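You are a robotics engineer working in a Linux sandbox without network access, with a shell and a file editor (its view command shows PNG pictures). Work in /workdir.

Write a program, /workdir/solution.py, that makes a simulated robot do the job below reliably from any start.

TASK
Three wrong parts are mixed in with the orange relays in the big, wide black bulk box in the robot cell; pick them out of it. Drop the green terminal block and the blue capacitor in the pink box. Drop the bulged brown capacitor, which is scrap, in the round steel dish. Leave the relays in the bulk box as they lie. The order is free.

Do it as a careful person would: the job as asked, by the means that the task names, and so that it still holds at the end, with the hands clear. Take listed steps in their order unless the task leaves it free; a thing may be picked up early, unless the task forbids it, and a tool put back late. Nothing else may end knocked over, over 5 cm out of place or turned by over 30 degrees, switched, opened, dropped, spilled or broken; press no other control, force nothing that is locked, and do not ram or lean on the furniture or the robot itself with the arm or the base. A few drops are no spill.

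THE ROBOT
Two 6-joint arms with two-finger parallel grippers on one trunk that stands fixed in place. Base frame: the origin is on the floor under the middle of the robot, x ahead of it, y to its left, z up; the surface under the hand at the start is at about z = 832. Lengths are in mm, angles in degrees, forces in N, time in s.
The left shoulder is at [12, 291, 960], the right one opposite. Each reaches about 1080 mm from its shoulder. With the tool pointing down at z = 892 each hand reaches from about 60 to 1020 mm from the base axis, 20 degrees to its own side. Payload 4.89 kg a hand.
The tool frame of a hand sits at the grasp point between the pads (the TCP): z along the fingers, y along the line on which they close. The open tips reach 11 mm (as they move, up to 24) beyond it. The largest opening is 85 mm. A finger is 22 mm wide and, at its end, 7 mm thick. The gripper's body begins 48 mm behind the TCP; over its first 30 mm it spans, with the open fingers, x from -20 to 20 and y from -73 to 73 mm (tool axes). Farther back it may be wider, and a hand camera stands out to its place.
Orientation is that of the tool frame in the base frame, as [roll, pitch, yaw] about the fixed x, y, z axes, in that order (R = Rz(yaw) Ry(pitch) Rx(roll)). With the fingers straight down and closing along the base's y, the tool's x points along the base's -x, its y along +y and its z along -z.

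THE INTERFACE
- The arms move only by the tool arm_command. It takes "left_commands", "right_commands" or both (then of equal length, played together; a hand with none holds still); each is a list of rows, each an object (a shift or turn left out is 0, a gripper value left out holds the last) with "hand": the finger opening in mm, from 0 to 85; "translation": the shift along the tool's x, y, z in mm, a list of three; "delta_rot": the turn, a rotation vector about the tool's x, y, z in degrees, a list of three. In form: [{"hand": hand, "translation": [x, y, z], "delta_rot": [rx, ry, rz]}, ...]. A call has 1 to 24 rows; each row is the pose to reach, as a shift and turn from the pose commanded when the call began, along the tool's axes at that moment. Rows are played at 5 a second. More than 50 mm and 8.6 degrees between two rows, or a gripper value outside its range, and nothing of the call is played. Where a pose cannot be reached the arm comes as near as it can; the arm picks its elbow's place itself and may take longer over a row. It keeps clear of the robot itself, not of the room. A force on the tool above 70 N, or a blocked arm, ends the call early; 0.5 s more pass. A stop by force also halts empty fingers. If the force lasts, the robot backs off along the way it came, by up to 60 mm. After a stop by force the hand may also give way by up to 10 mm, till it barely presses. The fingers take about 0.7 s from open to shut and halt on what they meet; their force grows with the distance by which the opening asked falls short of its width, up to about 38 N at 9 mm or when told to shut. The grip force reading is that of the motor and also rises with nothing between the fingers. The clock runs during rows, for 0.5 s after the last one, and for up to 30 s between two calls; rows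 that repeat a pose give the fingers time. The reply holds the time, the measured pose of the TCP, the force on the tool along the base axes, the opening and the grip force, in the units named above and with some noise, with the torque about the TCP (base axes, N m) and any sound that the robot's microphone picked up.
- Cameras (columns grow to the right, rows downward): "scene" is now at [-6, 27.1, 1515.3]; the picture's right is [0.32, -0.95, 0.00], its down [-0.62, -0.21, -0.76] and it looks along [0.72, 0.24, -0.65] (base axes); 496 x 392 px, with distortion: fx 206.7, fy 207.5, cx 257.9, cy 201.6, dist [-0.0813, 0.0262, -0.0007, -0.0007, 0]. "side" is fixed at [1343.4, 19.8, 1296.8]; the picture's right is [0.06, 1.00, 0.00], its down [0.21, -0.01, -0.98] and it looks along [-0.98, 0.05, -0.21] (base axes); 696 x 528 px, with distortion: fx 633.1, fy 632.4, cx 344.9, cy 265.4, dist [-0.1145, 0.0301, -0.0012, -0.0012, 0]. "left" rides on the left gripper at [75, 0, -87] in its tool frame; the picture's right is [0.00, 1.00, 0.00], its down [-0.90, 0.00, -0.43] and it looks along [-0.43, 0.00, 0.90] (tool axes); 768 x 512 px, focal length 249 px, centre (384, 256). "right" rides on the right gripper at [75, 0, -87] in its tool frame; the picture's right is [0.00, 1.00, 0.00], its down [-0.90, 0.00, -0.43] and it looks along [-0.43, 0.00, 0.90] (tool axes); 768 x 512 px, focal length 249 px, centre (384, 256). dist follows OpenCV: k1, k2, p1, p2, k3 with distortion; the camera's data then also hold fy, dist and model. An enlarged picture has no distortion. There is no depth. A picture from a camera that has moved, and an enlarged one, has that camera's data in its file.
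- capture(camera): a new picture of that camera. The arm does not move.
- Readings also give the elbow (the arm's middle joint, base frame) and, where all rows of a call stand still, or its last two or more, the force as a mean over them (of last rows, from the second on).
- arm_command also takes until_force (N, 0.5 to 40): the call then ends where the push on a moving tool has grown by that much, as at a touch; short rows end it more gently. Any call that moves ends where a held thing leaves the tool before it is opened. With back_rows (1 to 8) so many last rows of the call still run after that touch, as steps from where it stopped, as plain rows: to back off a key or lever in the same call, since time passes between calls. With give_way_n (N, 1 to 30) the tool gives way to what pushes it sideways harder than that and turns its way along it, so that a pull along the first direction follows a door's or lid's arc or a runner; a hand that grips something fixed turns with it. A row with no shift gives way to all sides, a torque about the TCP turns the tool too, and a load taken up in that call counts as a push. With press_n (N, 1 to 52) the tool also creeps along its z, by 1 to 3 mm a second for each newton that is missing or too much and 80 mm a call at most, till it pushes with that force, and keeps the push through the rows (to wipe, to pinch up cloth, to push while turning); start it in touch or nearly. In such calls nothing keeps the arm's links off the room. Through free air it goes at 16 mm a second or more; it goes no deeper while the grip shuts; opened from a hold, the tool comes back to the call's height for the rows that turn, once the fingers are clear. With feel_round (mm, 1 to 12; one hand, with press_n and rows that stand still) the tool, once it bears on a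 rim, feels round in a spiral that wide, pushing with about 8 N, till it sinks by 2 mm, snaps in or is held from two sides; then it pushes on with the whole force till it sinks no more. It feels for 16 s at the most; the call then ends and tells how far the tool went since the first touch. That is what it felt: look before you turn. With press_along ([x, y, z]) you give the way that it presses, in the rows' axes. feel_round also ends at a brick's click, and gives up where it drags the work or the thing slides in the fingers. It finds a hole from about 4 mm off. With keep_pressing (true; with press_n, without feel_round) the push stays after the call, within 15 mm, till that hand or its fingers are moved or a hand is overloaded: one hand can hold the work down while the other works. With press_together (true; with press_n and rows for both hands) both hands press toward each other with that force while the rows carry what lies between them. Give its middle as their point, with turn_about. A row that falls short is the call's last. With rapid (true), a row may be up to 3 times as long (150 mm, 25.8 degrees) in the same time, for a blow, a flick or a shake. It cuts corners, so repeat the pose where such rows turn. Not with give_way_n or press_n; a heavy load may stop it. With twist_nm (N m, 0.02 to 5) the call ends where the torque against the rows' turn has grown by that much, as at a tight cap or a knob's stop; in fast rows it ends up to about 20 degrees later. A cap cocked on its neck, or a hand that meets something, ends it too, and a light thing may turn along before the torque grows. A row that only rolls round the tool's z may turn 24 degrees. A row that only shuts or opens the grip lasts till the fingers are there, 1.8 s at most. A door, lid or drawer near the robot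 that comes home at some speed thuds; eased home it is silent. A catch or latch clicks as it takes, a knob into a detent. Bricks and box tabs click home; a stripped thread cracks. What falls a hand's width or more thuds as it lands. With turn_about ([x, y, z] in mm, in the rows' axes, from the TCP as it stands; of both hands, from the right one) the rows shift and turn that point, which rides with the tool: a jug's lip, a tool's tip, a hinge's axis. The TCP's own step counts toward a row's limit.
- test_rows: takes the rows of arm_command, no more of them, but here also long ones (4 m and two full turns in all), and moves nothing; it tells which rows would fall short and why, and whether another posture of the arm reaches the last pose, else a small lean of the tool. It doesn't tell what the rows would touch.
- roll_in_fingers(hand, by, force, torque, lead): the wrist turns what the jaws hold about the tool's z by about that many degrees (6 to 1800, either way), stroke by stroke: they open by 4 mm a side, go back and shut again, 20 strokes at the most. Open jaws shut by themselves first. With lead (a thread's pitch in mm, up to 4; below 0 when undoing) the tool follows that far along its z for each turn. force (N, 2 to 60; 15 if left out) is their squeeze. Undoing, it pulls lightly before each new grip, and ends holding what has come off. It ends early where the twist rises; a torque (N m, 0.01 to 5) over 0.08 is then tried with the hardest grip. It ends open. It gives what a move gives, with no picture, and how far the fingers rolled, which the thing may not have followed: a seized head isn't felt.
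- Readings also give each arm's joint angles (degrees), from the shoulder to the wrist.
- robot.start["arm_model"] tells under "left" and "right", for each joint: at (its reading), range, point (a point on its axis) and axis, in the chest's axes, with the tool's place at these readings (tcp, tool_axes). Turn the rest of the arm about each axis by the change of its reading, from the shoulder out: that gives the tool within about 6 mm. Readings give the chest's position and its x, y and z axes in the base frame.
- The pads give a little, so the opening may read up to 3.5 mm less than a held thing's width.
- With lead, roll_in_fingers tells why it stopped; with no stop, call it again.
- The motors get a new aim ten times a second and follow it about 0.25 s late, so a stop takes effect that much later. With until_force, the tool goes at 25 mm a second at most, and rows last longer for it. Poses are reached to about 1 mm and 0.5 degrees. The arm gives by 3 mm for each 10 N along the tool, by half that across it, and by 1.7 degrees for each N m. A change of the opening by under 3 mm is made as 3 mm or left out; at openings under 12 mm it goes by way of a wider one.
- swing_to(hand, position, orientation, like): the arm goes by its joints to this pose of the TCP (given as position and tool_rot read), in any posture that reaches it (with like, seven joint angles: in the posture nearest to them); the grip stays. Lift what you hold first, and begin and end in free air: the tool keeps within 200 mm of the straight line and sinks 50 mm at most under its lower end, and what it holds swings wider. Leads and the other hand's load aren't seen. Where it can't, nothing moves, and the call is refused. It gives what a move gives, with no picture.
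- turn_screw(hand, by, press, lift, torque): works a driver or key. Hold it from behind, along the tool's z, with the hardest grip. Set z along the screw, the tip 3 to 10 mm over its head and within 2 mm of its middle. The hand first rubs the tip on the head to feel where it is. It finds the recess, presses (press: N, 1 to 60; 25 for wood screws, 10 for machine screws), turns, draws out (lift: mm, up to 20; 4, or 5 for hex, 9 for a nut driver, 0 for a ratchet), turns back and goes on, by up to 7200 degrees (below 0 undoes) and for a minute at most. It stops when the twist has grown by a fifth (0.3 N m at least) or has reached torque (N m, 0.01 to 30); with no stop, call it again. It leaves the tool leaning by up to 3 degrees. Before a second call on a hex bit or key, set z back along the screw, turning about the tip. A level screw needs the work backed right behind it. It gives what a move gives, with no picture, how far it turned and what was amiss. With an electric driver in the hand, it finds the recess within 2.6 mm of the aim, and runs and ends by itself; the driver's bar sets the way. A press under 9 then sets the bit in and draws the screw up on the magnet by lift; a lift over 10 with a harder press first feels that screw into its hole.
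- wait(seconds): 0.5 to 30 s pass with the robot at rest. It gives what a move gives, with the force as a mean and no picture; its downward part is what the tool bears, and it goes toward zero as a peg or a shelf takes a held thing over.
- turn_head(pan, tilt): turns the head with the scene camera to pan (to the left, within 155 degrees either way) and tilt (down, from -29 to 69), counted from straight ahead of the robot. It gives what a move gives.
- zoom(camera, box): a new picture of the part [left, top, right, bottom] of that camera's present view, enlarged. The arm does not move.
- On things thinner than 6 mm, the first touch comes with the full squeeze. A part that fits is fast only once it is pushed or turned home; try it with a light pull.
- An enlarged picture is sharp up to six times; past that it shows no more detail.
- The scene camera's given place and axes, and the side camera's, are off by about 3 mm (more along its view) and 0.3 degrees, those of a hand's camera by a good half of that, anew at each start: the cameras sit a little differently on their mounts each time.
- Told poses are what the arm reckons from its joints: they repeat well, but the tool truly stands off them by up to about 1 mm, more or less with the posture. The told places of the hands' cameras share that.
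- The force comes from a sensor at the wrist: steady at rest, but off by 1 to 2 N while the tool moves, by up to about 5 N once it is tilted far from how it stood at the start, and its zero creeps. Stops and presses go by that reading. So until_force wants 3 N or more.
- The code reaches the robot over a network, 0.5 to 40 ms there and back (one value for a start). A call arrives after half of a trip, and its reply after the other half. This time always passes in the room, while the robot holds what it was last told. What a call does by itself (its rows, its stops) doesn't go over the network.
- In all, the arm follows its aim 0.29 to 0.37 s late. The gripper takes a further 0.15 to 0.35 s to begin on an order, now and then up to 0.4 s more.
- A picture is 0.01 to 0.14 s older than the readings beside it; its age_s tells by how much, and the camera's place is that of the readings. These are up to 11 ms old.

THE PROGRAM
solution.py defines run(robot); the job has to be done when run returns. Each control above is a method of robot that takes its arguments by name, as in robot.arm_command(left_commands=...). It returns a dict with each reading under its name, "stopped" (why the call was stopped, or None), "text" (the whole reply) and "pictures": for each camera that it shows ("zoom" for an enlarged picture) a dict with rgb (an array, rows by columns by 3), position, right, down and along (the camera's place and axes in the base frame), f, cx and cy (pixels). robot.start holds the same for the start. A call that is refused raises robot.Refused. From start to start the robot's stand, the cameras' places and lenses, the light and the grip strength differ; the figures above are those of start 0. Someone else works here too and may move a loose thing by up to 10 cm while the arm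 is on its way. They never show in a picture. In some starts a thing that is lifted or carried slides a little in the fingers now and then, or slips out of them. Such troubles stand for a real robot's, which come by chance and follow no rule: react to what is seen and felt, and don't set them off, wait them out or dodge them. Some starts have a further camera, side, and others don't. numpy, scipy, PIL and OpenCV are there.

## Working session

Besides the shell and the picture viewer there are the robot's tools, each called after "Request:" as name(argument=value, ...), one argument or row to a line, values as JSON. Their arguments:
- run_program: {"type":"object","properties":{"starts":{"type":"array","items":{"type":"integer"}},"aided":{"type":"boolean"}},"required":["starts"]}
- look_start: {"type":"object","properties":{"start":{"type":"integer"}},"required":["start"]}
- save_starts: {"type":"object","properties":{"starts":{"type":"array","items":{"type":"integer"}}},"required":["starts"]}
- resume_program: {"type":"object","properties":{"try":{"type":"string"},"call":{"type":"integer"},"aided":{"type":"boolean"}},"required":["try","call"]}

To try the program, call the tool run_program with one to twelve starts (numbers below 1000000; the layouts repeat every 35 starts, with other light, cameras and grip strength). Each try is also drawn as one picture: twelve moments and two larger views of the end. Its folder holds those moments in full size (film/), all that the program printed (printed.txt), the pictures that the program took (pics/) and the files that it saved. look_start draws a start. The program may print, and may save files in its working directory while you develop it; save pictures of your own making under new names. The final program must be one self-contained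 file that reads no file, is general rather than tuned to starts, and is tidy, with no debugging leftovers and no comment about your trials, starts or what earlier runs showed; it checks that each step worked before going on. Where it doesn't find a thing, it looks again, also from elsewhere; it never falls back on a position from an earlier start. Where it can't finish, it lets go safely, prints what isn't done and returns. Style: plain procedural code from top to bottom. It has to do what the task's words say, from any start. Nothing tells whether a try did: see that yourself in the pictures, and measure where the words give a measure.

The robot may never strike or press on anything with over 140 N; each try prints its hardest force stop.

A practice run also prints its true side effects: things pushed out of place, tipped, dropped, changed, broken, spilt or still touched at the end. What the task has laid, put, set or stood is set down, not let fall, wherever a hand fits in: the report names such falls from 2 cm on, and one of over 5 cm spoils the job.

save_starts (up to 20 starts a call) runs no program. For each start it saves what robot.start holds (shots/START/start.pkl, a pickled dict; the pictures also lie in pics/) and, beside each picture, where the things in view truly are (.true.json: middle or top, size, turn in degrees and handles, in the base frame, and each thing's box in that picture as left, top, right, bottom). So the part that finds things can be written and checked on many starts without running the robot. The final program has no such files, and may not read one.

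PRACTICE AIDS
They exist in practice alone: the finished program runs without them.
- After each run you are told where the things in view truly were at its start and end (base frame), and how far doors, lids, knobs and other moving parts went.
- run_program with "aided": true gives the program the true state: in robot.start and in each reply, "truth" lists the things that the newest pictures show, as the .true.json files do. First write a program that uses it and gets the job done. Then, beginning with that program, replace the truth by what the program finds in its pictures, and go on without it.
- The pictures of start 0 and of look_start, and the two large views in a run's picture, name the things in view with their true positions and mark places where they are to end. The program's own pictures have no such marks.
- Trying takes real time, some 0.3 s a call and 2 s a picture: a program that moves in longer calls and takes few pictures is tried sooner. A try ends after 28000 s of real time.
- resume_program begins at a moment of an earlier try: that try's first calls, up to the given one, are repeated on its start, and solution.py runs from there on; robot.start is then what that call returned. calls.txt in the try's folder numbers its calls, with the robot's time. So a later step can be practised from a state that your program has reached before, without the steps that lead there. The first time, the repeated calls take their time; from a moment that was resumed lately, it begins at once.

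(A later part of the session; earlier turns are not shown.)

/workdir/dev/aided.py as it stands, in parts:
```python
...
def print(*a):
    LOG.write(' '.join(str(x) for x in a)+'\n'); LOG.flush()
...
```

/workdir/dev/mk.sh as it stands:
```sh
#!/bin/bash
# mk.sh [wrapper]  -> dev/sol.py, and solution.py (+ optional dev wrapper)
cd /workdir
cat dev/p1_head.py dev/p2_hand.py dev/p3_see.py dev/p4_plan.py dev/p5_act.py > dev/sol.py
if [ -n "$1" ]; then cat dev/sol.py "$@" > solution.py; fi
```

Request:
run_program(
  starts=[70,71,72,73,74,75,76,77,78,79,80,82],
)

```text
start 70: the program ran to its end; ended at 138 s after 69 calls; force stops 0; side effects: none; picture: runs/021_start70/film.png
truly, at the start (base frame, mm): green terminal block middle [680.0, -70.0, 946.0], turned 90.0 degrees; pink antistatic box middle [758.0, 228.0, 988.0], turned 90.0 degrees; blue capacitor middle [634.0, -110.0, 949.0], turned 90.0 degrees; bulged brown capacitor middle [689.0, -135.0, 949.0], turned 90.0 degrees; steel dish middle [620.0, 100.0, 969.0], turned 90.0 degrees; orange relay middle [600.0, -204.0, 947.0], turned 171.0 degrees; orange relay middle [596.0, -42.0, 947.0], turned 4.0 degrees; orange relay middle [661.0, -208.0, 947.0], turned -113.0 degrees; black bulk box middle [700.0, -125.0, 978.0], turned 90.0 degrees; orange relay middle [698.0, -202.0, 947.0], turned -75.0 degrees; orange relay middle [724.0, -182.0, 947.0], turned 96.0 degrees; orange relay middle [751.0, -208.0, 947.0], turned -11.0 degrees; orange relay middle [754.0, -171.0, 947.0], turned -98.0 degrees; orange relay middle [743.0, -80.0, 947.0], turned -89.0 degrees
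truly, at the end (base frame, mm): green terminal block middle [773.0, 227.0, 972.0], turned -180.0 degrees; pink antistatic box middle [758.0, 228.0, 988.0], turned 90.0 degrees; blue capacitor middle [737.0, 227.0, 978.0], turned 89.0 degrees; bulged brown capacitor middle [618.0, 98.0, 957.0], turned 90.0 degrees; steel dish middle [620.0, 100.0, 969.0], turned 90.0 degrees; orange relay middle [739.0, -39.0, 947.0], turned -152.0 degrees; orange relay middle [596.0, -42.0, 947.0], turned 4.0 degrees; orange relay middle [794.0, -52.0, 947.0], turned 148.0 degrees; narrow white tray middle [870.0, 150.0, 953.0], turned 90.0 degrees; orange relay middle [743.0, -80.0, 947.0], turned -89.0 degrees; black bulk box middle [700.0, -125.0, 978.0], turned 90.0 degrees; orange relay middle [790.0, -101.0, 947.0], turned 177.0 degrees; orange relay middle [785.0, -147.0, 947.0], turned -112.0 degrees; orange relay middle [754.0, -171.0, 947.0], turned -98.0 degrees; orange relay middle [724.0, -182.0, 947.0], turned 96.0 degrees; orange relay middle [805.0, -179.0, 947.0], turned 64.0 degrees
All three parts are sorted.

start 71: the program ran to its end; ended at 158 s after 73 calls; force stops 0; side effects: none; picture: runs/021_start71/film.png
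truly, at the start (base frame, mm): green terminal block middle [730.0, -170.0, 946.0], turned 90.0 degrees; pink antistatic box middle [808.0, 128.0, 988.0], turned 90.0 degrees; blue capacitor middle [684.0, -210.0, 949.0], turned 90.0 degrees; bulged brown capacitor middle [739.0, -235.0, 949.0], turned 90.0 degrees; steel dish middle [670.0, 0.0, 969.0], turned 90.0 degrees; orange relay middle [646.0, -142.0, 947.0], turned 4.0 degrees; orange relay middle [650.0, -304.0, 947.0], turned 171.0 degrees; orange relay middle [711.0, -308.0, 947.0], turned -113.0 degrees; black bulk box middle [750.0, -225.0, 978.0], turned 90.0 degrees
truly, at the end (base frame, mm): green terminal block middle [828.0, 128.0, 971.0], turned 0.0 degrees; pink antistatic box middle [808.0, 128.0, 988.0], turned 90.0 degrees; blue capacitor middle [797.0, 128.0, 977.0], turned -88.0 degrees; bulged brown capacitor middle [675.0, -1.0, 957.0], turned -90.0 degrees; steel dish middle [670.0, 0.0, 969.0], turned 90.0 degrees; orange relay middle [789.0, -139.0, 947.0], turned -152.0 degrees; orange relay middle [646.0, -142.0, 947.0], turned 4.0 degrees; narrow white tray middle [920.0, 50.0, 953.0], turned 90.0 degrees; orange relay middle [844.0, -152.0, 947.0], turned 148.0 degrees; orange relay middle [793.0, -180.0, 947.0], turned -89.0 degrees; black bulk box middle [750.0, -225.0, 978.0], turned 90.0 degrees; orange relay middle [840.0, -201.0, 947.0], turned 177.0 degrees; orange relay middle [836.0, -247.0, 947.0], turned -112.0 degrees; orange relay middle [804.0, -271.0, 947.0], turned -98.0 degrees; orange relay middle [774.0, -282.0, 947.0], turned 96.0 degrees; orange relay middle [855.0, -279.0, 947.0], turned 64.0 degrees
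All three parts are sorted.

start 72: the program ran to its end; ended at 228 s after 107 calls; force stops 0; side effects: none; picture: runs/021_start72/film.png
truly, at the start (base frame, mm): green terminal block middle [680.0, -120.0, 946.0], turned 90.0 degrees; pink antistatic box middle [758.0, 178.0, 988.0], turned 90.0 degrees; blue capacitor middle [634.0, -160.0, 949.0], turned 90.0 degrees; bulged brown capacitor middle [689.0, -185.0, 949.0], turned 90.0 degrees; steel dish middle [620.0, 50.0, 969.0], turned 90.0 degrees; orange relay middle [595.0, -93.0, 947.0], turned 4.0 degrees
truly, at the end (base frame, mm): green terminal block middle [791.0, 172.0, 970.0], turned -180.0 degrees; pink antistatic box middle [758.0, 178.0, 988.0], turned 90.0 degrees; blue capacitor middle [771.0, 173.0, 975.0], turned -180.0 degrees; bulged brown capacitor middle [601.0, 45.0, 957.0], turned 93.0 degrees; steel dish middle [620.0, 50.0, 969.0], turned 90.0 degrees; orange relay middle [739.0, -89.0, 947.0], turned -152.0 degrees; orange relay middle [596.0, -92.0, 947.0], turned 4.0 degrees; orange relay middle [794.0, -103.0, 947.0], turned 148.0 degrees; orange relay middle [743.0, -130.0, 947.0], turned -89.0 degrees; narrow white tray middle [870.0, 100.0, 953.0], turned 90.0 degrees; black bulk box middle [700.0, -175.0, 978.0], turned 90.0 degrees; orange relay middle [790.0, -151.0, 947.0], turned 177.0 degrees; orange relay middle [785.0, -197.0, 947.0], turned -112.0 degrees; orange relay middle [754.0, -221.0, 947.0], turned -98.0 degrees; orange relay middle [724.0, -232.0, 947.0], turned 96.0 degrees; orange relay middle [805.0, -229.0, 947.0], turned 64.0 degrees
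All three parts are sorted.

start 73: the program ran to its end; ended at 219 s after 106 calls; force stops 0; side effects: none; picture: runs/021_start73/film.png
truly, at the start (base frame, mm): green terminal block middle [680.0, -70.0, 946.0], turned 90.0 degrees; pink antistatic box middle [758.0, 228.0, 988.0], turned 90.0 degrees; blue capacitor middle [634.0, -110.0, 949.0], turned 90.0 degrees; bulged brown capacitor middle [689.0, -135.0, 949.0], turned 90.0 degrees; steel dish middle [620.0, 100.0, 969.0], turned 90.0 degrees; orange relay middle [595.0, -43.0, 947.0], turned 4.0 degrees; orange relay middle [600.0, -205.0, 947.0], turned 171.0 degrees; orange relay middle [739.0, -40.0, 947.0], turned -152.0 degrees
truly, at the end (base frame, mm): green terminal block middle [791.0, 229.0, 970.0], turned 0.0 degrees; pink antistatic box middle [758.0, 228.0, 988.0], turned 90.0 degrees; blue capacitor middle [770.0, 229.0, 974.0], turned 180.0 degrees; bulged brown capacitor middle [621.0, 101.0, 957.0], turned 90.0 degrees; steel dish middle [620.0, 100.0, 969.0], turned 90.0 degrees; orange relay middle [739.0, -40.0, 947.0], turned -152.0 degrees; orange relay middle [595.0, -43.0, 947.0], turned 4.0 degrees; narrow white tray middle [870.0, 150.0, 953.0], turned 90.0 degrees; orange relay middle [794.0, -53.0, 947.0], turned 148.0 degrees; orange relay middle [743.0, -80.0, 947.0], turned -89.0 degrees; black bulk box middle [700.0, -125.0, 978.0], turned 90.0 degrees; orange relay middle [790.0, -101.0, 947.0], turned 177.0 degrees; orange relay middle [785.0, -147.0, 947.0], turned -112.0 degrees; orange relay middle [754.0, -171.0, 947.0], turned -98.0 degrees; orange relay middle [724.0, -182.0, 947.0], turned 96.0 degrees; orange relay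 middle [805.0, -179.0, 947.0], turned 64.0 degrees
All three parts are sorted.

start 74: the program ran to its end; ended at 209 s after 96 calls; force stops 0; side effects: none; picture: runs/021_start74/film.png
truly, at the start (base frame, mm): green terminal block middle [730.0, -170.0, 946.0], turned 90.0 degrees; pink antistatic box middle [808.0, 128.0, 988.0], turned 90.0 degrees; blue capacitor middle [684.0, -210.0, 949.0], turned 90.0 degrees; bulged brown capacitor middle [739.0, -235.0, 949.0], turned 90.0 degrees; steel dish middle [670.0, 0.0, 969.0], turned 90.0 degrees; orange relay middle [650.0, -305.0, 947.0], turned 171.0 degrees; orange relay middle [711.0, -309.0, 947.0], turned -113.0 degrees; orange relay middle [645.0, -143.0, 947.0], turned 4.0 degrees; orange relay middle [748.0, -302.0, 947.0], turned -75.0 degrees; black bulk box middle [750.0, -225.0, 978.0], turned 90.0 degrees; orange relay middle [773.0, -282.0, 947.0], turned 96.0 degrees; orange relay middle [801.0, -309.0, 947.0], turned -11.0 degrees; orange relay middle [804.0, -271.0, 947.0], turned -98.0 degrees
truly, at the end (base frame, mm): green terminal block middle [814.0, 129.0, 973.0], turned 180.0 degrees; pink antistatic box middle [808.0, 128.0, 988.0], turned 90.0 degrees; blue capacitor middle [792.0, 129.0, 984.0], turned -98.0 degrees; bulged brown capacitor middle [675.0, 1.0, 957.0], turned -91.0 degrees; steel dish middle [670.0, 0.0, 969.0], turned 90.0 degrees; orange relay middle [789.0, -140.0, 947.0], turned -152.0 degrees; orange relay middle [646.0, -143.0, 947.0], turned 4.0 degrees; narrow white tray middle [920.0, 50.0, 953.0], turned 90.0 degrees; orange relay middle [844.0, -153.0, 947.0], turned 148.0 degrees; orange relay middle [793.0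, -180.0, 947.0], turned -89.0 degrees; black bulk box middle [750.0, -225.0, 978.0], turned 90.0 degrees; orange relay middle [840.0, -201.0, 947.0], turned 177.0 degrees; orange relay middle [835.0, -247.0, 947.0], turned -112.0 degrees; orange relay middle [804.0, -271.0, 947.0], turned -98.0 degrees; orange relay middle [774.0, -282.0, 947.0], turned 96.0 degrees; orange relay middle [855.0, -279.0, 947.0], turned 64.0 degrees
All three parts are sorted.

start 75: the program ran to its end; ended at 146 s after 69 calls; force stops 0; side effects: none; picture: runs/021_start75/film.png
truly, at the start (base frame, mm): green terminal block middle [680.0, -120.0, 946.0], turned 90.0 degrees; pink antistatic box middle [758.0, 178.0, 988.0], turned 90.0 degrees; blue capacitor middle [634.0, -160.0, 949.0], turned 90.0 degrees; bulged brown capacitor middle [689.0, -185.0, 949.0], turned 90.0 degrees; steel dish middle [620.0, 50.0, 969.0], turned 90.0 degrees; orange relay middle [595.0, -93.0, 947.0], turned 4.0 degrees
truly, at the end (base frame, mm): green terminal block middle [775.0, 176.0, 972.0], turned -180.0 degrees; pink antistatic box middle [758.0, 178.0, 988.0], turned 90.0 degrees; blue capacitor middle [739.0, 177.0, 978.0], turned 88.0 degrees; bulged brown capacitor middle [608.0, 49.0, 957.0], turned 91.0 degrees; steel dish middle [620.0, 50.0, 969.0], turned 90.0 degrees; orange relay middle [739.0, -90.0, 947.0], turned -152.0 degrees; orange relay middle [595.0, -93.0, 947.0], turned 4.0 degrees; narrow white tray middle [870.0, 100.0, 953.0], turned 90.0 degrees; orange relay middle [794.0, -103.0, 947.0], turned 148.0 degrees; orange relay middle [743.0, -130.0, 947.0], turned -89.0 degrees; black bulk box middle [700.0, -175.0, 978.0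], turned 90.0 degrees; orange relay middle [790.0, -151.0, 947.0], turned 177.0 degrees; orange relay middle [785.0, -197.0, 947.0], turned -112.0 degrees; orange relay middle [754.0, -221.0, 947.0], turned -98.0 degrees; orange relay middle [724.0, -232.0, 947.0], turned 96.0 degrees; orange relay middle [805.0, -229.0, 947.0], turned 64.0 degrees
All three parts are sorted.

start 76: the program ran to its end; ended at 224 s after 116 calls; force stops 0; side effects: none; picture: runs/021_start76/film.png
truly, at the start (base frame, mm): green terminal block middle [680.0, -70.0, 946.0], turned 90.0 degrees; pink antistatic box middle [758.0, 228.0, 988.0], turned 90.0 degrees; blue capacitor middle [634.0, -110.0, 949.0], turned 90.0 degrees; bulged brown capacitor middle [689.0, -135.0, 949.0], turned 90.0 degrees; steel dish middle [620.0, 100.0, 969.0], turned 90.0 degrees; orange relay middle [595.0, -43.0, 947.0], turned 4.0 degrees
truly, at the end (base frame, mm): green terminal block middle [763.0, 227.0, 973.0], turned 87.0 degrees; pink antistatic box middle [758.0, 228.0, 988.0], turned 90.0 degrees; blue capacitor middle [737.0, 227.0, 978.0], turned 88.0 degrees; bulged brown capacitor middle [621.0, 101.0, 957.0], turned 90.0 degrees; steel dish middle [620.0, 100.0, 969.0], turned 90.0 degrees; orange relay middle [739.0, -40.0, 947.0], turned -152.0 degrees; orange relay middle [596.0, -43.0, 947.0], turned 4.0 degrees; narrow white tray middle [870.0, 150.0, 953.0], turned 90.0 degrees; orange relay middle [794.0, -53.0, 947.0], turned 148.0 degrees; orange relay middle [743.0, -80.0, 947.0], turned -89.0 degrees; black bulk box middle [700.0, -125.0, 978.0], turned 90.0 degrees; orange relay middle [790.0, -101.0, 947.0], turned 177.0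 degrees; orange relay middle [785.0, -147.0, 947.0], turned -112.0 degrees; orange relay middle [754.0, -171.0, 947.0], turned -98.0 degrees; orange relay middle [724.0, -182.0, 947.0], turned 96.0 degrees; orange relay middle [805.0, -179.0, 947.0], turned 64.0 degrees
All three parts are sorted.

start 77: the program ran to its end; ended at 178 s after 83 calls; force stops 0; side effects: none; picture: runs/021_start77/film.png
truly, at the start (base frame, mm): green terminal block middle [730.0, -170.0, 946.0], turned 90.0 degrees; pink antistatic box middle [808.0, 128.0, 988.0], turned 90.0 degrees; blue capacitor middle [684.0, -210.0, 949.0], turned 90.0 degrees; bulged brown capacitor middle [739.0, -235.0, 949.0], turned 90.0 degrees; steel dish middle [670.0, 0.0, 969.0], turned 90.0 degrees; orange relay middle [650.0, -304.0, 947.0], turned 171.0 degrees; orange relay middle [711.0, -308.0, 947.0], turned -113.0 degrees; orange relay middle [646.0, -142.0, 947.0], turned 4.0 degrees; orange relay middle [748.0, -302.0, 947.0], turned -75.0 degrees; black bulk box middle [750.0, -225.0, 978.0], turned 90.0 degrees; orange relay middle [774.0, -282.0, 947.0], turned 96.0 degrees; orange relay middle [801.0, -308.0, 947.0], turned -11.0 degrees; orange relay middle [804.0, -271.0, 947.0], turned -98.0 degrees; orange relay middle [793.0, -180.0, 947.0], turned -89.0 degrees; orange relay middle [789.0, -139.0, 947.0], turned -152.0 degrees; orange relay middle [840.0, -308.0, 947.0], turned 150.0 degrees
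truly, at the end (base frame, mm): green terminal block middle [827.0, 125.0, 971.0], turned 1.0 degrees; pink antistatic box middle [808.0, 128.0, 988.0], turned 90.0 degrees; blue capacitor middle [801.0, 126.0, 976.0], turned -88.0 degrees; bulged brown capacitor middle [684.0, -1.0, 957.0], turned -92.0 degrees; steel dish middle [670.0, 0.0, 969.0], turned 90.0 degrees; orange relay middle [789.0, -139.0, 947.0], turned -152.0 degrees; orange relay middle [646.0, -142.0, 947.0], turned 4.0 degrees; orange relay middle [844.0, -152.0, 947.0], turned 148.0 degrees; narrow white tray middle [920.0, 50.0, 953.0], turned 90.0 degrees; orange relay middle [793.0, -180.0, 947.0], turned -89.0 degrees; black bulk box middle [750.0, -225.0, 978.0], turned 90.0 degrees; orange relay middle [840.0, -201.0, 947.0], turned 177.0 degrees; orange relay middle [835.0, -247.0, 947.0], turned -112.0 degrees; orange relay middle [804.0, -271.0, 947.0], turned -98.0 degrees; orange relay middle [774.0, -282.0, 947.0], turned 96.0 degrees; orange relay middle [855.0, -279.0, 947.0], turned 64.0 degrees
All three parts are sorted.

start 78: the program ran to its end; ended at 178 s after 92 calls; force stops 0; side effects: none; picture: runs/021_start78/film.png
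truly, at the start (base frame, mm): green terminal block middle [680.0, -120.0, 946.0], turned 90.0 degrees; pink antistatic box middle [758.0, 178.0, 988.0], turned 90.0 degrees; blue capacitor middle [634.0, -160.0, 949.0], turned 90.0 degrees; bulged brown capacitor middle [689.0, -185.0, 949.0], turned 90.0 degrees; steel dish middle [620.0, 50.0, 969.0], turned 90.0 degrees; orange relay middle [595.0, -93.0, 947.0], turned 4.0 degrees
truly, at the end (base frame, mm): green terminal block middle [779.0, 178.0, 971.0], turned 1.0 degrees; pink antistatic box middle [758.0, 178.0, 988.0], turned 90.0 degrees; blue capacitor middle [736.0, 177.0, 978.0], turned 90.0 degrees; bulged brown capacitor middle [601.0, 46.0, 957.0], turned 94.0 degrees; steel dish middle [620.0, 50.0, 969.0], turned 90.0 degrees; orange relay middle [739.0, -90.0, 947.0], turned -152.0 degrees; orange relay middle [595.0, -93.0, 947.0], turned 4.0 degrees; narrow white tray middle [870.0, 100.0, 953.0], turned 90.0 degrees; orange relay middle [794.0, -103.0, 947.0], turned 148.0 degrees; orange relay middle [743.0, -130.0, 947.0], turned -89.0 degrees; black bulk box middle [700.0, -175.0, 978.0], turned 90.0 degrees; orange relay middle [790.0, -151.0, 947.0], turned 177.0 degrees; orange relay middle [785.0, -197.0, 947.0], turned -112.0 degrees; orange relay middle [754.0, -221.0, 947.0], turned -98.0 degrees; orange relay middle [724.0, -232.0, 947.0], turned 96.0 degrees; orange relay middle [805.0, -229.0, 947.0], turned 64.0 degrees
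All three parts are sorted.

start 79: the program ran to its end; ended at 177 s after 93 calls; force stops 0; side effects: none; picture: runs/021_start79/film.png
truly, at the start (base frame, mm): green terminal block middle [680.0, -70.0, 946.0], turned 90.0 degrees; pink antistatic box middle [758.0, 228.0, 988.0], turned 90.0 degrees; blue capacitor middle [634.0, -110.0, 949.0], turned 90.0 degrees; bulged brown capacitor middle [689.0, -135.0, 949.0], turned 90.0 degrees; steel dish middle [620.0, 100.0, 969.0], turned 90.0 degrees; orange relay middle [600.0, -205.0, 947.0], turned 171.0 degrees; orange relay middle [661.0, -209.0, 947.0], turned -113.0 degrees; orange relay middle [698.0, -202.0, 947.0], turned -75.0 degrees; black bulk box middle [700.0, -125.0, 978.0], turned 90.0 degrees; orange relay middle [595.0, -43.0, 947.0], turned 4.0 degrees; orange relay middle [723.0, -182.0, 947.0], turned 96.0 degrees; orange relay middle [751.0, -209.0, 947.0], turned -11.0 degrees; orange relay middle [754.0, -171.0, 947.0], turned -98.0 degrees; orange relay middle [790.0, -209.0, 947.0], turned 150.0 degrees; orange relay middle [743.0, -80.0, 947.0], turned -89.0 degrees; orange relay middle [785.0, -147.0, 947.0], turned -112.0 degrees
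truly, at the end (base frame, mm): green terminal block middle [768.0, 226.0, 972.0], turned 2.0 degrees; pink antistatic box middle [758.0, 228.0, 988.0], turned 90.0 degrees; blue capacitor middle [737.0, 227.0, 978.0], turned 89.0 degrees; bulged brown capacitor middle [615.0, 97.0, 957.0], turned 89.0 degrees; steel dish middle [620.0, 100.0, 969.0], turned 90.0 degrees; orange relay middle [739.0, -40.0, 947.0], turned -152.0 degrees; orange relay middle [595.0, -43.0, 947.0], turned 4.0 degrees; orange relay middle [794.0, -53.0, 947.0], turned 148.0 degrees; narrow white tray middle [870.0, 150.0, 953.0], turned 90.0 degrees; orange relay middle [743.0, -80.0, 947.0], turned -89.0 degrees; black bulk box middle [700.0, -125.0, 978.0], turned 90.0 degrees; orange relay middle [790.0, -101.0, 947.0], turned 177.0 degrees; orange relay middle [785.0, -147.0, 947.0], turned -112.0 degrees; orange relay middle [754.0, -171.0, 947.0], turned -98.0 degrees; orange relay middle [723.0, -182.0, 947.0], turned 96.0 degrees; orange relay middle [805.0, -179.0, 947.0], turned 64.0 degrees
All three parts are sorted.

start 80: the program ran to its end; ended at 160 s after 73 calls; force stops 0; side effects: none; picture: runs/021_start80/film.png
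truly, at the start (base frame, mm): green terminal block middle [730.0, -170.0, 946.0], turned 90.0 degrees; pink antistatic box middle [808.0, 128.0, 988.0], turned 90.0 degrees; blue capacitor middle [684.0, -210.0, 949.0], turned 90.0 degrees; bulged brown capacitor middle [739.0, -235.0, 949.0], turned 90.0 degrees; steel dish middle [670.0, 0.0, 969.0], turned 90.0 degrees; orange relay middle [646.0, -142.0, 947.0], turned 4.0 degrees; orange relay middle [650.0, -304.0, 947.0], turned 171.0 degrees; orange relay middle [711.0, -308.0, 947.0], turned -113.0 degrees; black bulk box middle [750.0, -225.0, 978.0], turned 90.0 degrees; orange relay middle [748.0, -302.0, 947.0], turned -75.0 degrees
truly, at the end (base frame, mm): green terminal block middle [831.0, 128.0, 971.0], turned 4.0 degrees; pink antistatic box middle [808.0, 128.0, 988.0], turned 90.0 degrees; blue capacitor middle [796.0, 127.0, 977.0], turned -89.0 degrees; bulged brown capacitor middle [676.0, 1.0, 957.0], turned -90.0 degrees; steel dish middle [670.0, 0.0, 969.0], turned 90.0 degrees; orange relay middle [789.0, -139.0, 947.0], turned -152.0 degrees; orange relay middle [646.0, -142.0, 947.0], turned 4.0 degrees; narrow white tray middle [920.0, 50.0, 953.0], turned 90.0 degrees; orange relay middle [844.0, -153.0, 947.0], turned 148.0 degrees; orange relay middle [793.0, -180.0, 947.0], turned -89.0 degrees; black bulk box middle [751.0, -225.0, 978.0], turned 90.0 degrees; orange relay middle [841.0, -201.0, 947.0], turned 177.0 degrees; orange relay middle [836.0, -247.0, 947.0], turned -112.0 degrees; orange relay middle [805.0, -271.0, 947.0], turned -98.0 degrees; orange relay middle [774.0, -282.0, 947.0], turned 96.0 degrees; orange relay middle [856.0, -279.0, 947.0], turned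 64.0 degrees
All three parts are sorted.

start 82: the program ran to its end; ended at 182 s after 84 calls; force stops 0; side effects: none; picture: runs/021_start82/film.png
truly, at the start (base frame, mm): green terminal block middle [730.0, -170.0, 946.0], turned 90.0 degrees; pink antistatic box middle [808.0, 128.0, 988.0], turned 90.0 degrees; blue capacitor middle [684.0, -210.0, 949.0], turned 90.0 degrees; bulged brown capacitor middle [739.0, -235.0, 949.0], turned 90.0 degrees; steel dish middle [670.0, 0.0, 969.0], turned 90.0 degrees; orange relay middle [650.0, -305.0, 947.0], turned 171.0 degrees; orange relay middle [645.0, -143.0, 947.0], turned 4.0 degrees; orange relay middle [711.0, -309.0, 947.0], turned -113.0 degrees; black bulk box middle [750.0, -225.0, 978.0], turned 90.0 degrees; orange relay middle [748.0, -302.0, 947.0], turned -75.0 degrees; orange relay middle [773.0, -282.0, 947.0], turned 96.0 degrees
truly, at the end (base frame, mm): green terminal block middle [816.0, 131.0, 973.0], turned -176.0 degrees; pink antistatic box middle [808.0, 128.0, 988.0], turned 90.0 degrees; blue capacitor middle [791.0, 132.0, 984.0], turned -96.0 degrees; bulged brown capacitor middle [681.0, 4.0, 957.0], turned -93.0 degrees; steel dish middle [670.0, 0.0, 969.0], turned 90.0 degrees; orange relay middle [789.0, -140.0, 947.0], turned -152.0 degrees; orange relay middle [646.0, -143.0, 947.0], turned 4.0 degrees; narrow white tray middle [920.0, 50.0, 953.0], turned 90.0 degrees; orange relay middle [844.0, -153.0, 947.0], turned 148.0 degrees; orange relay middle [793.0, -180.0, 947.0], turned -89.0 degrees; black bulk box middle [750.0, -225.0, 978.0], turned 90.0 degrees; orange relay middle [840.0, -201.0, 947.0], turned 177.0 degrees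; orange relay middle [835.0, -247.0, 947.0], turned -112.0 degrees; orange relay middle [804.0, -271.0, 947.0], turned -98.0 degrees; orange relay middle [774.0, -282.0, 947.0], turned 96.0 degrees; orange relay middle [855.0, -279.0, 947.0], turned 64.0 degrees
All three parts are sorted.
```

```bash
cd /workdir && ls runs/021_start74 runs/021_start74/pics | head -70 | tr '\n' ' '; echo; for s in 70 72 73 74 76 77 78 79 82; do echo -n "$s: "; awk '{print $4}' runs/021_start$s/calls.txt | sed -e 's/arm_command/./' -e 's/capture/c/' -e 's/zoom/z/' | tr -d '\n'; echo; done
```

```text
runs/021_start74: calls.txt film film.png pics printed.txt solution.py  runs/021_start74/pics: 000_left.json 000_left.png 000_right.json 000_right.png 000_scene.json 000_scene.png 000_side.json 000_side.png 005_left.json 005_left.png 007_left.json 007_left.png 010_zoom.json 010_zoom.png 012_zoom.json 012_zoom.png 015_zoom.json 015_zoom.png 019_left.json 019_left.png 022_zoom.json 022_zoom.png 025_zoom.json 025_zoom.png 027_zoom.json 027_zoom.png 031_left.json 031_left.png 039_zoom.json 039_zoom.png 041_zoom.json 041_zoom.png 043_zoom.json 043_zoom.png 047_left.json 047_left.png 055_left.json 055_left.png 063_zoom.json 063_zoom.png 065_zoom.json 065_zoom.png 068_zoom.json 068_zoom.png 070_zoom.json 070_zoom.png 076_left.json 076_left.png 084_left.json 084_left.png 091_zoom.json 091_zoom.png 094_zoom.json 094_zoom.png 096_zoom.json 096_zoom.png 098_zoom.json 098_zoom.png 103_left.json 103_left.png 112_left.json 
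70: ...c.c.z.z.z..c.....c.....z.z.z.z..c.....c.....z.z.z.z..c.....c.....z
72: ...c.c.z.z.z..c.....c.....z.z.z.z..c..z.z.z..c.....z.z.z...c......z.z.z..c.....c.....z.z.z.z..c.....c.....z
73: ...c.c.z.z.z..c.....c.....z.z.z.z..c..z.z.z...c.....z.z.z..c.....z.z.z..c.....c.....z.z.z.z..c.....c.....z
74: ...c.c.z.z.z..c..z.z.z..c.....z.z.z..c.....c.....z.z.z.z...c......c.....z.z.z.z...c......c.....z
76: ...c.c.z.z.z..c...z.z.z..c.....z.z.z...c......z.z.z.z.z.z.z..c.....c.....z.z.z.z..c.....c.....z.z.z.z..c.....c.....z
77: ...c.c.z.z.z..c..z.z.z..c.....c.....z.z.z.z...c......c.....z.z.z.z...c......c.....z
78: ...c.c.z.z.z..c..z.z.z..c.....z.z.z..c.....c.....z.z.z.z..c.....c.....z.z.z.z..c.....c.....z
79: ...c.c.z.z.z..c..z.z.z..c......z.z.z..c.....c.....z.z.z.z..c.....c.....z.z.z.z..c.....c.....z
82: ...c.c.z.z.z..c..z.z.z...c.....c.....z.z.z.z...c......c.....z.z.z.z...c......c.....z
```

View /workdir/runs/021_start74/film.png

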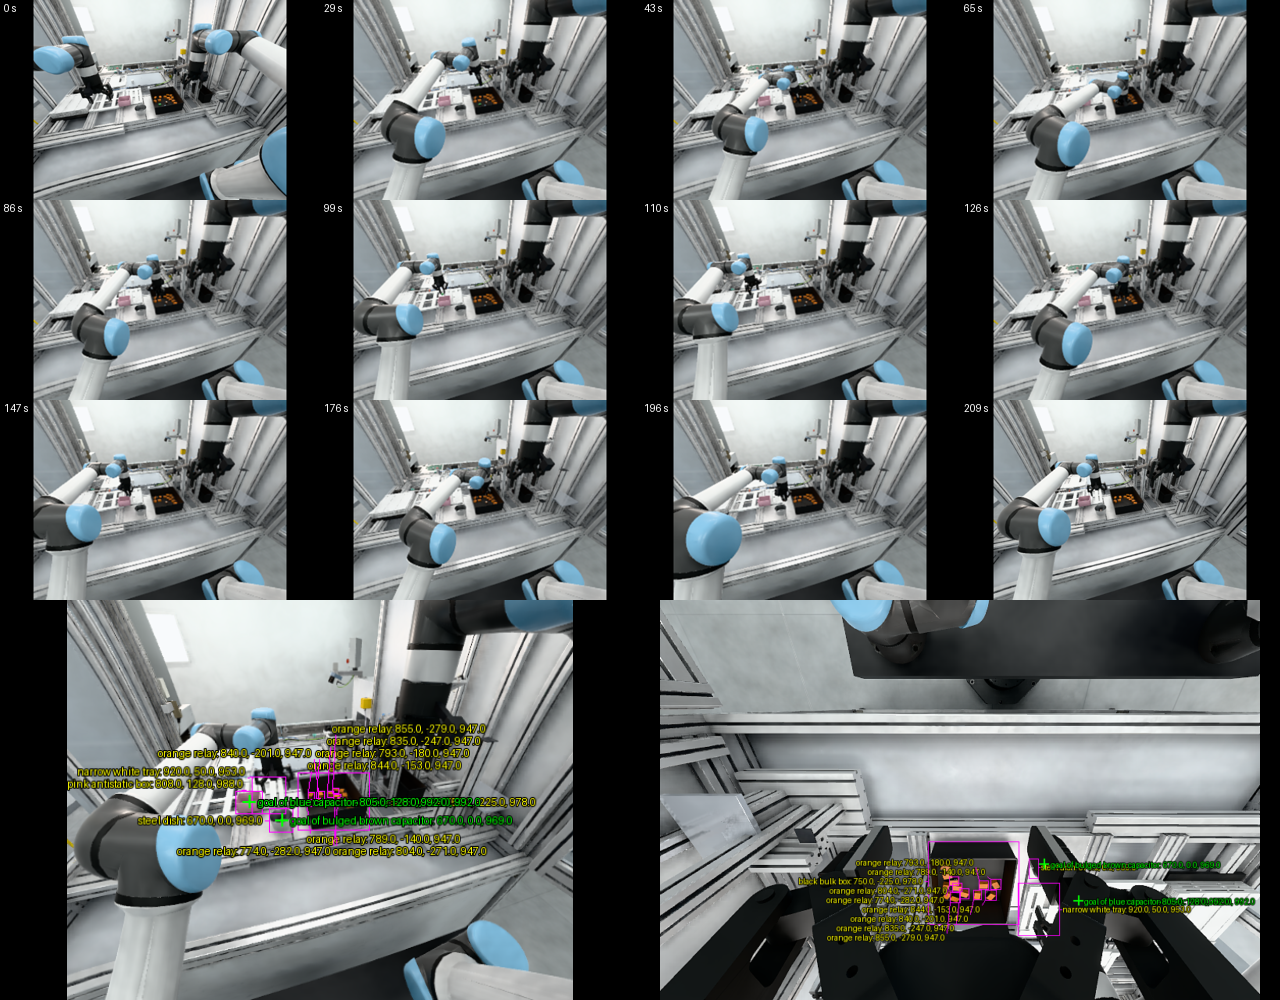

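```bash
cd /workdir && cat > dev/t27.py <<'E'
import glob,cv2,numpy as np,sys
def Z(s): return sorted(glob.glob('runs/%s/pics/*_zoom.png'%s))
def tile(items,cols,w=384):
    ims=[]
    for s,i in items:
        im=cv2.resize(cv2.imread(Z(s)[i]),(w,w*2//3),interpolation=cv2.INTER_AREA); cv2.putText(im,'%s z%d'%(s[4:],i),(4,w*2//3-6),0,.5,(0,255,255),1); ims.append(im)
    while len(ims)%cols: ims.append(0*ims[0])
    cv2.imwrite('/tmp/v/a.png',np.vstack([np.hstack(ims[k:k+cols]) for k in range(0,len(ims),cols)]))
if __name__=='__main__':
    it=[]
    for a in sys.argv[2:]:
        r,idx=a.split(':'); it+=[(r,int(i)) for i in idx.split(',')]
    tile(it,int(sys.argv[1]))
E
python3 dev/t27.py 4 021_start72:4,7 021_start73:4,7 021_start74:0,3 021_start76:0,3 021_start77:0,3 021_start78:0,3 021_start79:0,3 021_start82:0,3 021_start74:-5,-1 021_start82:-5,-1
```

```text
(no output)
```

View /tmp/v/a.png

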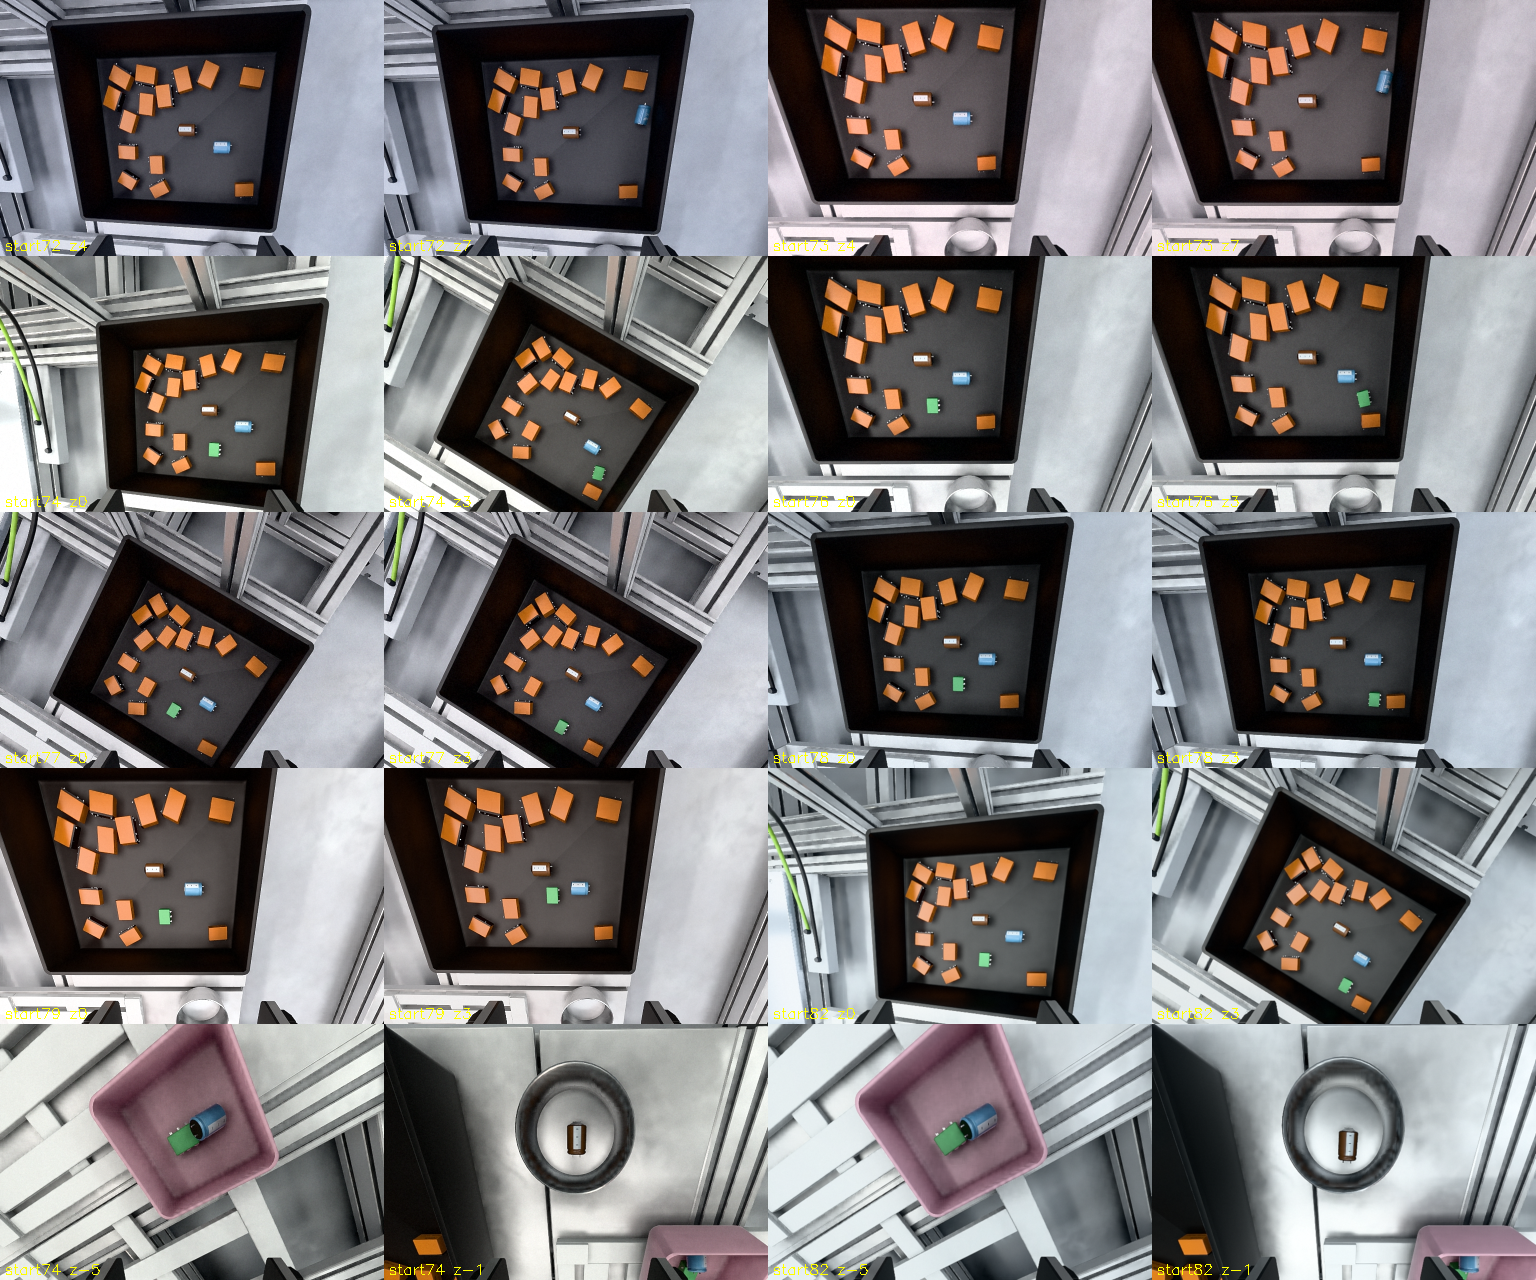

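```bash
cd /workdir && python3 dev/t27.py 4 021_start76:5,6,7,8,9,10,11,12,13,14,15,16
```

```text
(no output)
```

View /tmp/v/a.png

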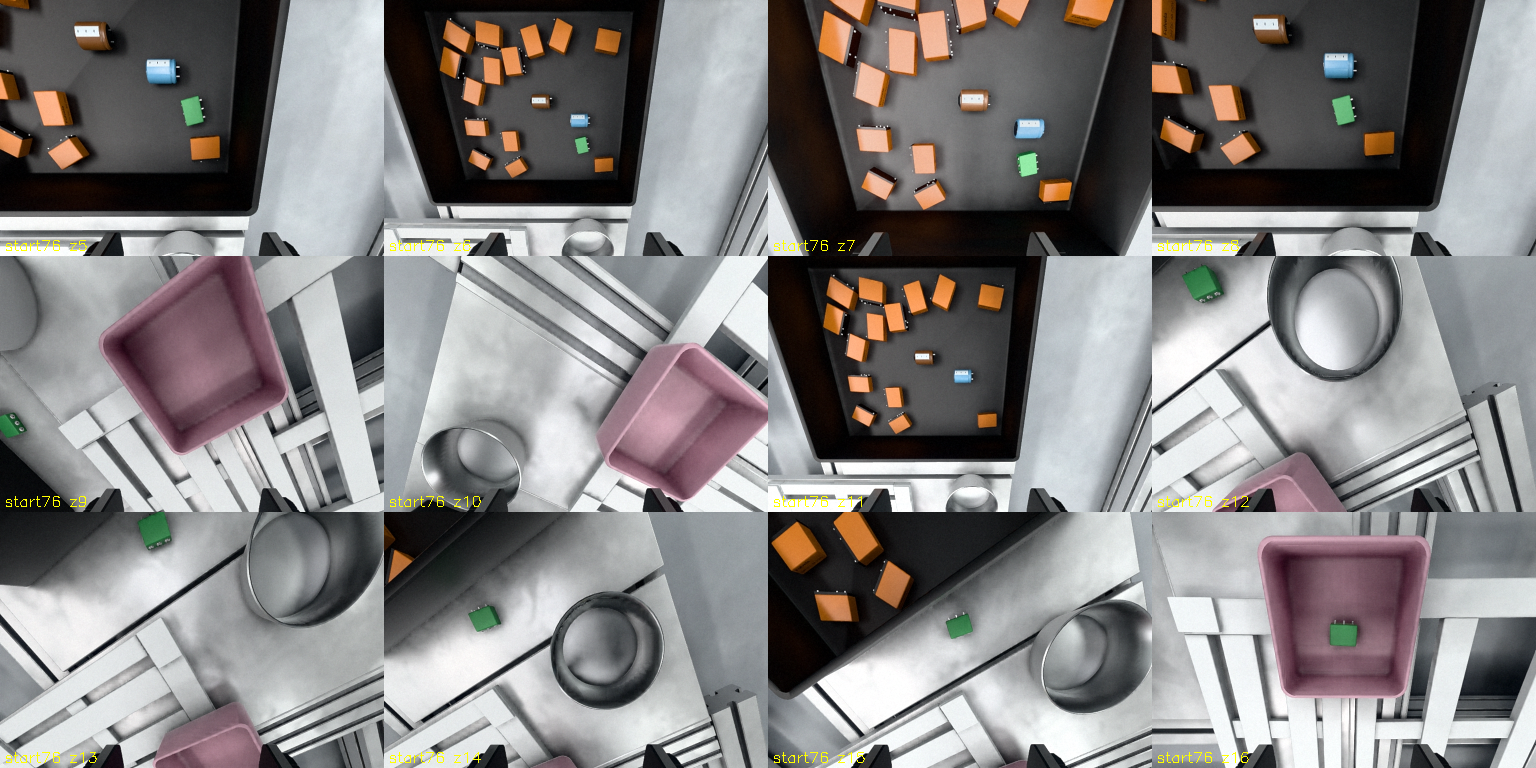

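```bash
cd /workdir && cp solution.py dev/final_v1.py && sed -n 30,48p runs/021_start76/calls.txt | cut -c1-160 && dev/mk.sh dev/w_log.py
```

```text
30 74.2 s arm_command
31 77.6 s arm_command
32 77.6 s zoom
33 80.5 s arm_command
34 80.5 s zoom
35 82.2 s arm_command
36 82.2 s zoom
37 88.6 s arm_command
38 89.5 s arm_command
39 93.2 s arm_command
40 93.3 s capture
41 95.5 s arm_command
42 96.4 s arm_command
43 98.1 s arm_command
44 99.8 s arm_command
45 101.8 s arm_command
46 103.8 s arm_command
47 103.9 s zoom
48 106.4 s arm_command
```

Request:
run_program(
  starts=[76],
  aided=true,
)

```text
start 76: the program ran to its end; ended at 133 s after 69 calls; force stops 0; side effects: none; picture: runs/022_start76/film.png
truly, at the start (base frame, mm): green terminal block middle [680.0, -70.0, 946.0], turned 90.0 degrees; pink antistatic box middle [758.0, 228.0, 988.0], turned 90.0 degrees; blue capacitor middle [634.0, -110.0, 949.0], turned 90.0 degrees; bulged brown capacitor middle [689.0, -135.0, 949.0], turned 90.0 degrees; steel dish middle [620.0, 100.0, 969.0], turned 90.0 degrees; orange relay middle [595.0, -43.0, 947.0], turned 4.0 degrees
truly, at the end (base frame, mm): green terminal block middle [770.0, 227.0, 972.0], turned 179.0 degrees; pink antistatic box middle [758.0, 228.0, 988.0], turned 90.0 degrees; blue capacitor middle [738.0, 227.0, 978.0], turned 89.0 degrees; bulged brown capacitor middle [617.0, 100.0, 957.0], turned 91.0 degrees; steel dish middle [620.0, 100.0, 969.0], turned 90.0 degrees; orange relay middle [739.0, -40.0, 947.0], turned -152.0 degrees; orange relay middle [595.0, -43.0, 947.0], turned 4.0 degrees; narrow white tray middle [870.0, 150.0, 953.0], turned 90.0 degrees; orange relay middle [794.0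, -53.0, 947.0], turned 148.0 degrees; orange relay middle [743.0, -80.0, 947.0], turned -89.0 degrees; black bulk box middle [700.0, -125.0, 978.0], turned 90.0 degrees; orange relay middle [790.0, -101.0, 947.0], turned 177.0 degrees; orange relay middle [785.0, -147.0, 947.0], turned -112.0 degrees; orange relay middle [754.0, -171.0, 947.0], turned -98.0 degrees; orange relay middle [723.0, -182.0, 947.0], turned 96.0 degrees; orange relay middle [805.0, -179.0, 947.0], turned 64.0 degrees
All three parts are sorted.
```

```bash
cd /workdir && cat > solution.py <<'E'
def run(robot):
    s = robot.start
    print([l for l in s["text"].split("\n") if not l.startswith(("right_", "chest", "head", "left_elbow", "left_joint"))])
    r = robot.capture(camera="left")
    print([t for t in r.get("truth", []) if "green" in t["name"]])
E
```

```text
(no output)
```

Request:
resume_program(
  try="021_start76",
  call=44,
  aided=true,
)

```text
start 76: the program ran to its end; ended at 100 s after 1 calls; force stops 0; side effects: terminal is still touched; picture: runs/023_start76/film.png
truly, at the start (base frame, mm): green terminal block middle [680.0, -70.0, 946.0], turned 90.0 degrees; pink antistatic box middle [758.0, 228.0, 988.0], turned 90.0 degrees; blue capacitor middle [634.0, -110.0, 949.0], turned 90.0 degrees; bulged brown capacitor middle [689.0, -135.0, 949.0], turned 90.0 degrees; steel dish middle [620.0, 100.0, 969.0], turned 90.0 degrees; orange relay middle [595.0, -43.0, 947.0], turned 4.0 degrees
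truly, at the end (base frame, mm): green terminal block middle [641.0, -72.0, 1051.0], turned 102.0 degrees; pink antistatic box middle [758.0, 228.0, 988.0], turned 90.0 degrees; blue capacitor middle [634.0, -110.0, 949.0], turned 90.0 degrees; bulged brown capacitor middle [689.0, -135.0, 949.0], turned 90.0 degrees; steel dish middle [620.0, 100.0, 969.0], turned 90.0 degrees; orange relay middle [596.0, -43.0, 947.0], turned 4.0 degrees; black bulk box middle [700.0, -125.0, 978.0], turned 90.0 degrees; orange relay middle [743.0, -80.0, 947.0], turned -89.0 degrees; orange relay middle [739.0, -40.0, 947.0], turned -152.0 degrees; orange relay middle [724.0, -182.0, 947.0], turned 96.0 degrees; orange relay middle [661.0, -209.0, 947.0], turned -113.0 degrees; orange relay middle [600.0, -205.0, 947.0], turned 171.0 degrees; orange relay middle [698.0, -202.0, 947.0], turned -75.0 degrees; orange relay middle [754.0, -171.0, 947.0], turned -98.0 degrees; orange relay middle [790.0, -101.0, 947.0], turned 177.0 degrees; orange relay middle [794.0, -53.0, 947.0], turned 148.0 degrees
['time_s: 99.8', 'left_position: [642.3, -71.1, 1070.7]', 'left_tool_rot: [-175.0, 0.2, 101.9]', 'left_force: [-0.5, -0.4, -0.2]', 'left_wrist_torque: [0.05, -0.07, -0.02]', 'left_gripper_width: 20.0', 'left_gripper_force: 34.2', "left joints allow a turn about the tool's z of: [120.0, -220.0]"]
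[{'name': 'green terminal block', 'centre': [641.0, -72.0, 1051.0], 'size': [23.0, 13.0, 20.0], 'yaw': 102.0, 'tilt': 90, 'foot_top_z': [1045.0, 1058.0]}]
```

Request:
resume_program(
  try="021_start76",
  call=45,
  aided=true,
)

```text
start 76: the program ran to its end; ended at 102 s after 1 calls; force stops 0; side effects: none; picture: runs/024_start76/film.png
truly, at the start (base frame, mm): green terminal block middle [680.0, -70.0, 946.0], turned 90.0 degrees; pink antistatic box middle [758.0, 228.0, 988.0], turned 90.0 degrees; blue capacitor middle [634.0, -110.0, 949.0], turned 90.0 degrees; bulged brown capacitor middle [689.0, -135.0, 949.0], turned 90.0 degrees; steel dish middle [620.0, 100.0, 969.0], turned 90.0 degrees; orange relay middle [595.0, -43.0, 947.0], turned 4.0 degrees
truly, at the end (base frame, mm): green terminal block middle [705.0, 18.0, 942.0], turned 168.0 degrees; pink antistatic box middle [758.0, 228.0, 988.0], turned 90.0 degrees; blue capacitor middle [634.0, -110.0, 949.0], turned 90.0 degrees; bulged brown capacitor middle [689.0, -135.0, 949.0], turned 90.0 degrees; steel dish middle [620.0, 100.0, 969.0], turned 90.0 degrees; orange relay middle [739.0, -40.0, 947.0], turned -152.0 degrees; narrow white tray middle [870.0, 150.0, 953.0], turned 90.0 degrees; orange relay middle [794.0, -53.0, 947.0], turned 148.0 degrees; orange relay middle [743.0, -80.0, 947.0], turned -89.0 degrees; orange relay middle [596.0, -43.0, 947.0], turned 4.0 degrees; orange relay middle [790.0, -101.0, 947.0], turned 177.0 degrees; black bulk box middle [700.0, -125.0, 978.0], turned 90.0 degrees; orange relay middle [785.0, -147.0, 947.0], turned -112.0 degrees; orange relay middle [754.0, -171.0, 947.0], turned -98.0 degrees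; orange relay middle [724.0, -182.0, 947.0], turned 96.0 degrees; orange relay middle [805.0, -179.0, 947.0], turned 64.0 degrees
['time_s: 101.8', 'left_position: [713.9, 93.9, 1071.9]', 'left_tool_rot: [-178.4, -1.5, 144.5]', 'left_force: [-0.5, -0.7, 0.1]', 'left_wrist_torque: [0.09, -0.08, -0.02]', 'left_gripper_width: 0.0', 'left_gripper_force: 27.6', "left joints allow a turn about the tool's z of: [150.0, -190.0]", 'heard: thud', 'stopped in row 8 (left hand): the held thing left the tool; the commanded pose is now the measured one']
[{'name': 'green terminal block', 'centre': [705.0, 18.0, 943.0], 'size': [23.0, 13.0, 20.0], 'yaw': 168.0, 'tilt': 90, 'foot_top_z': [936.0, 950.0]}]
```

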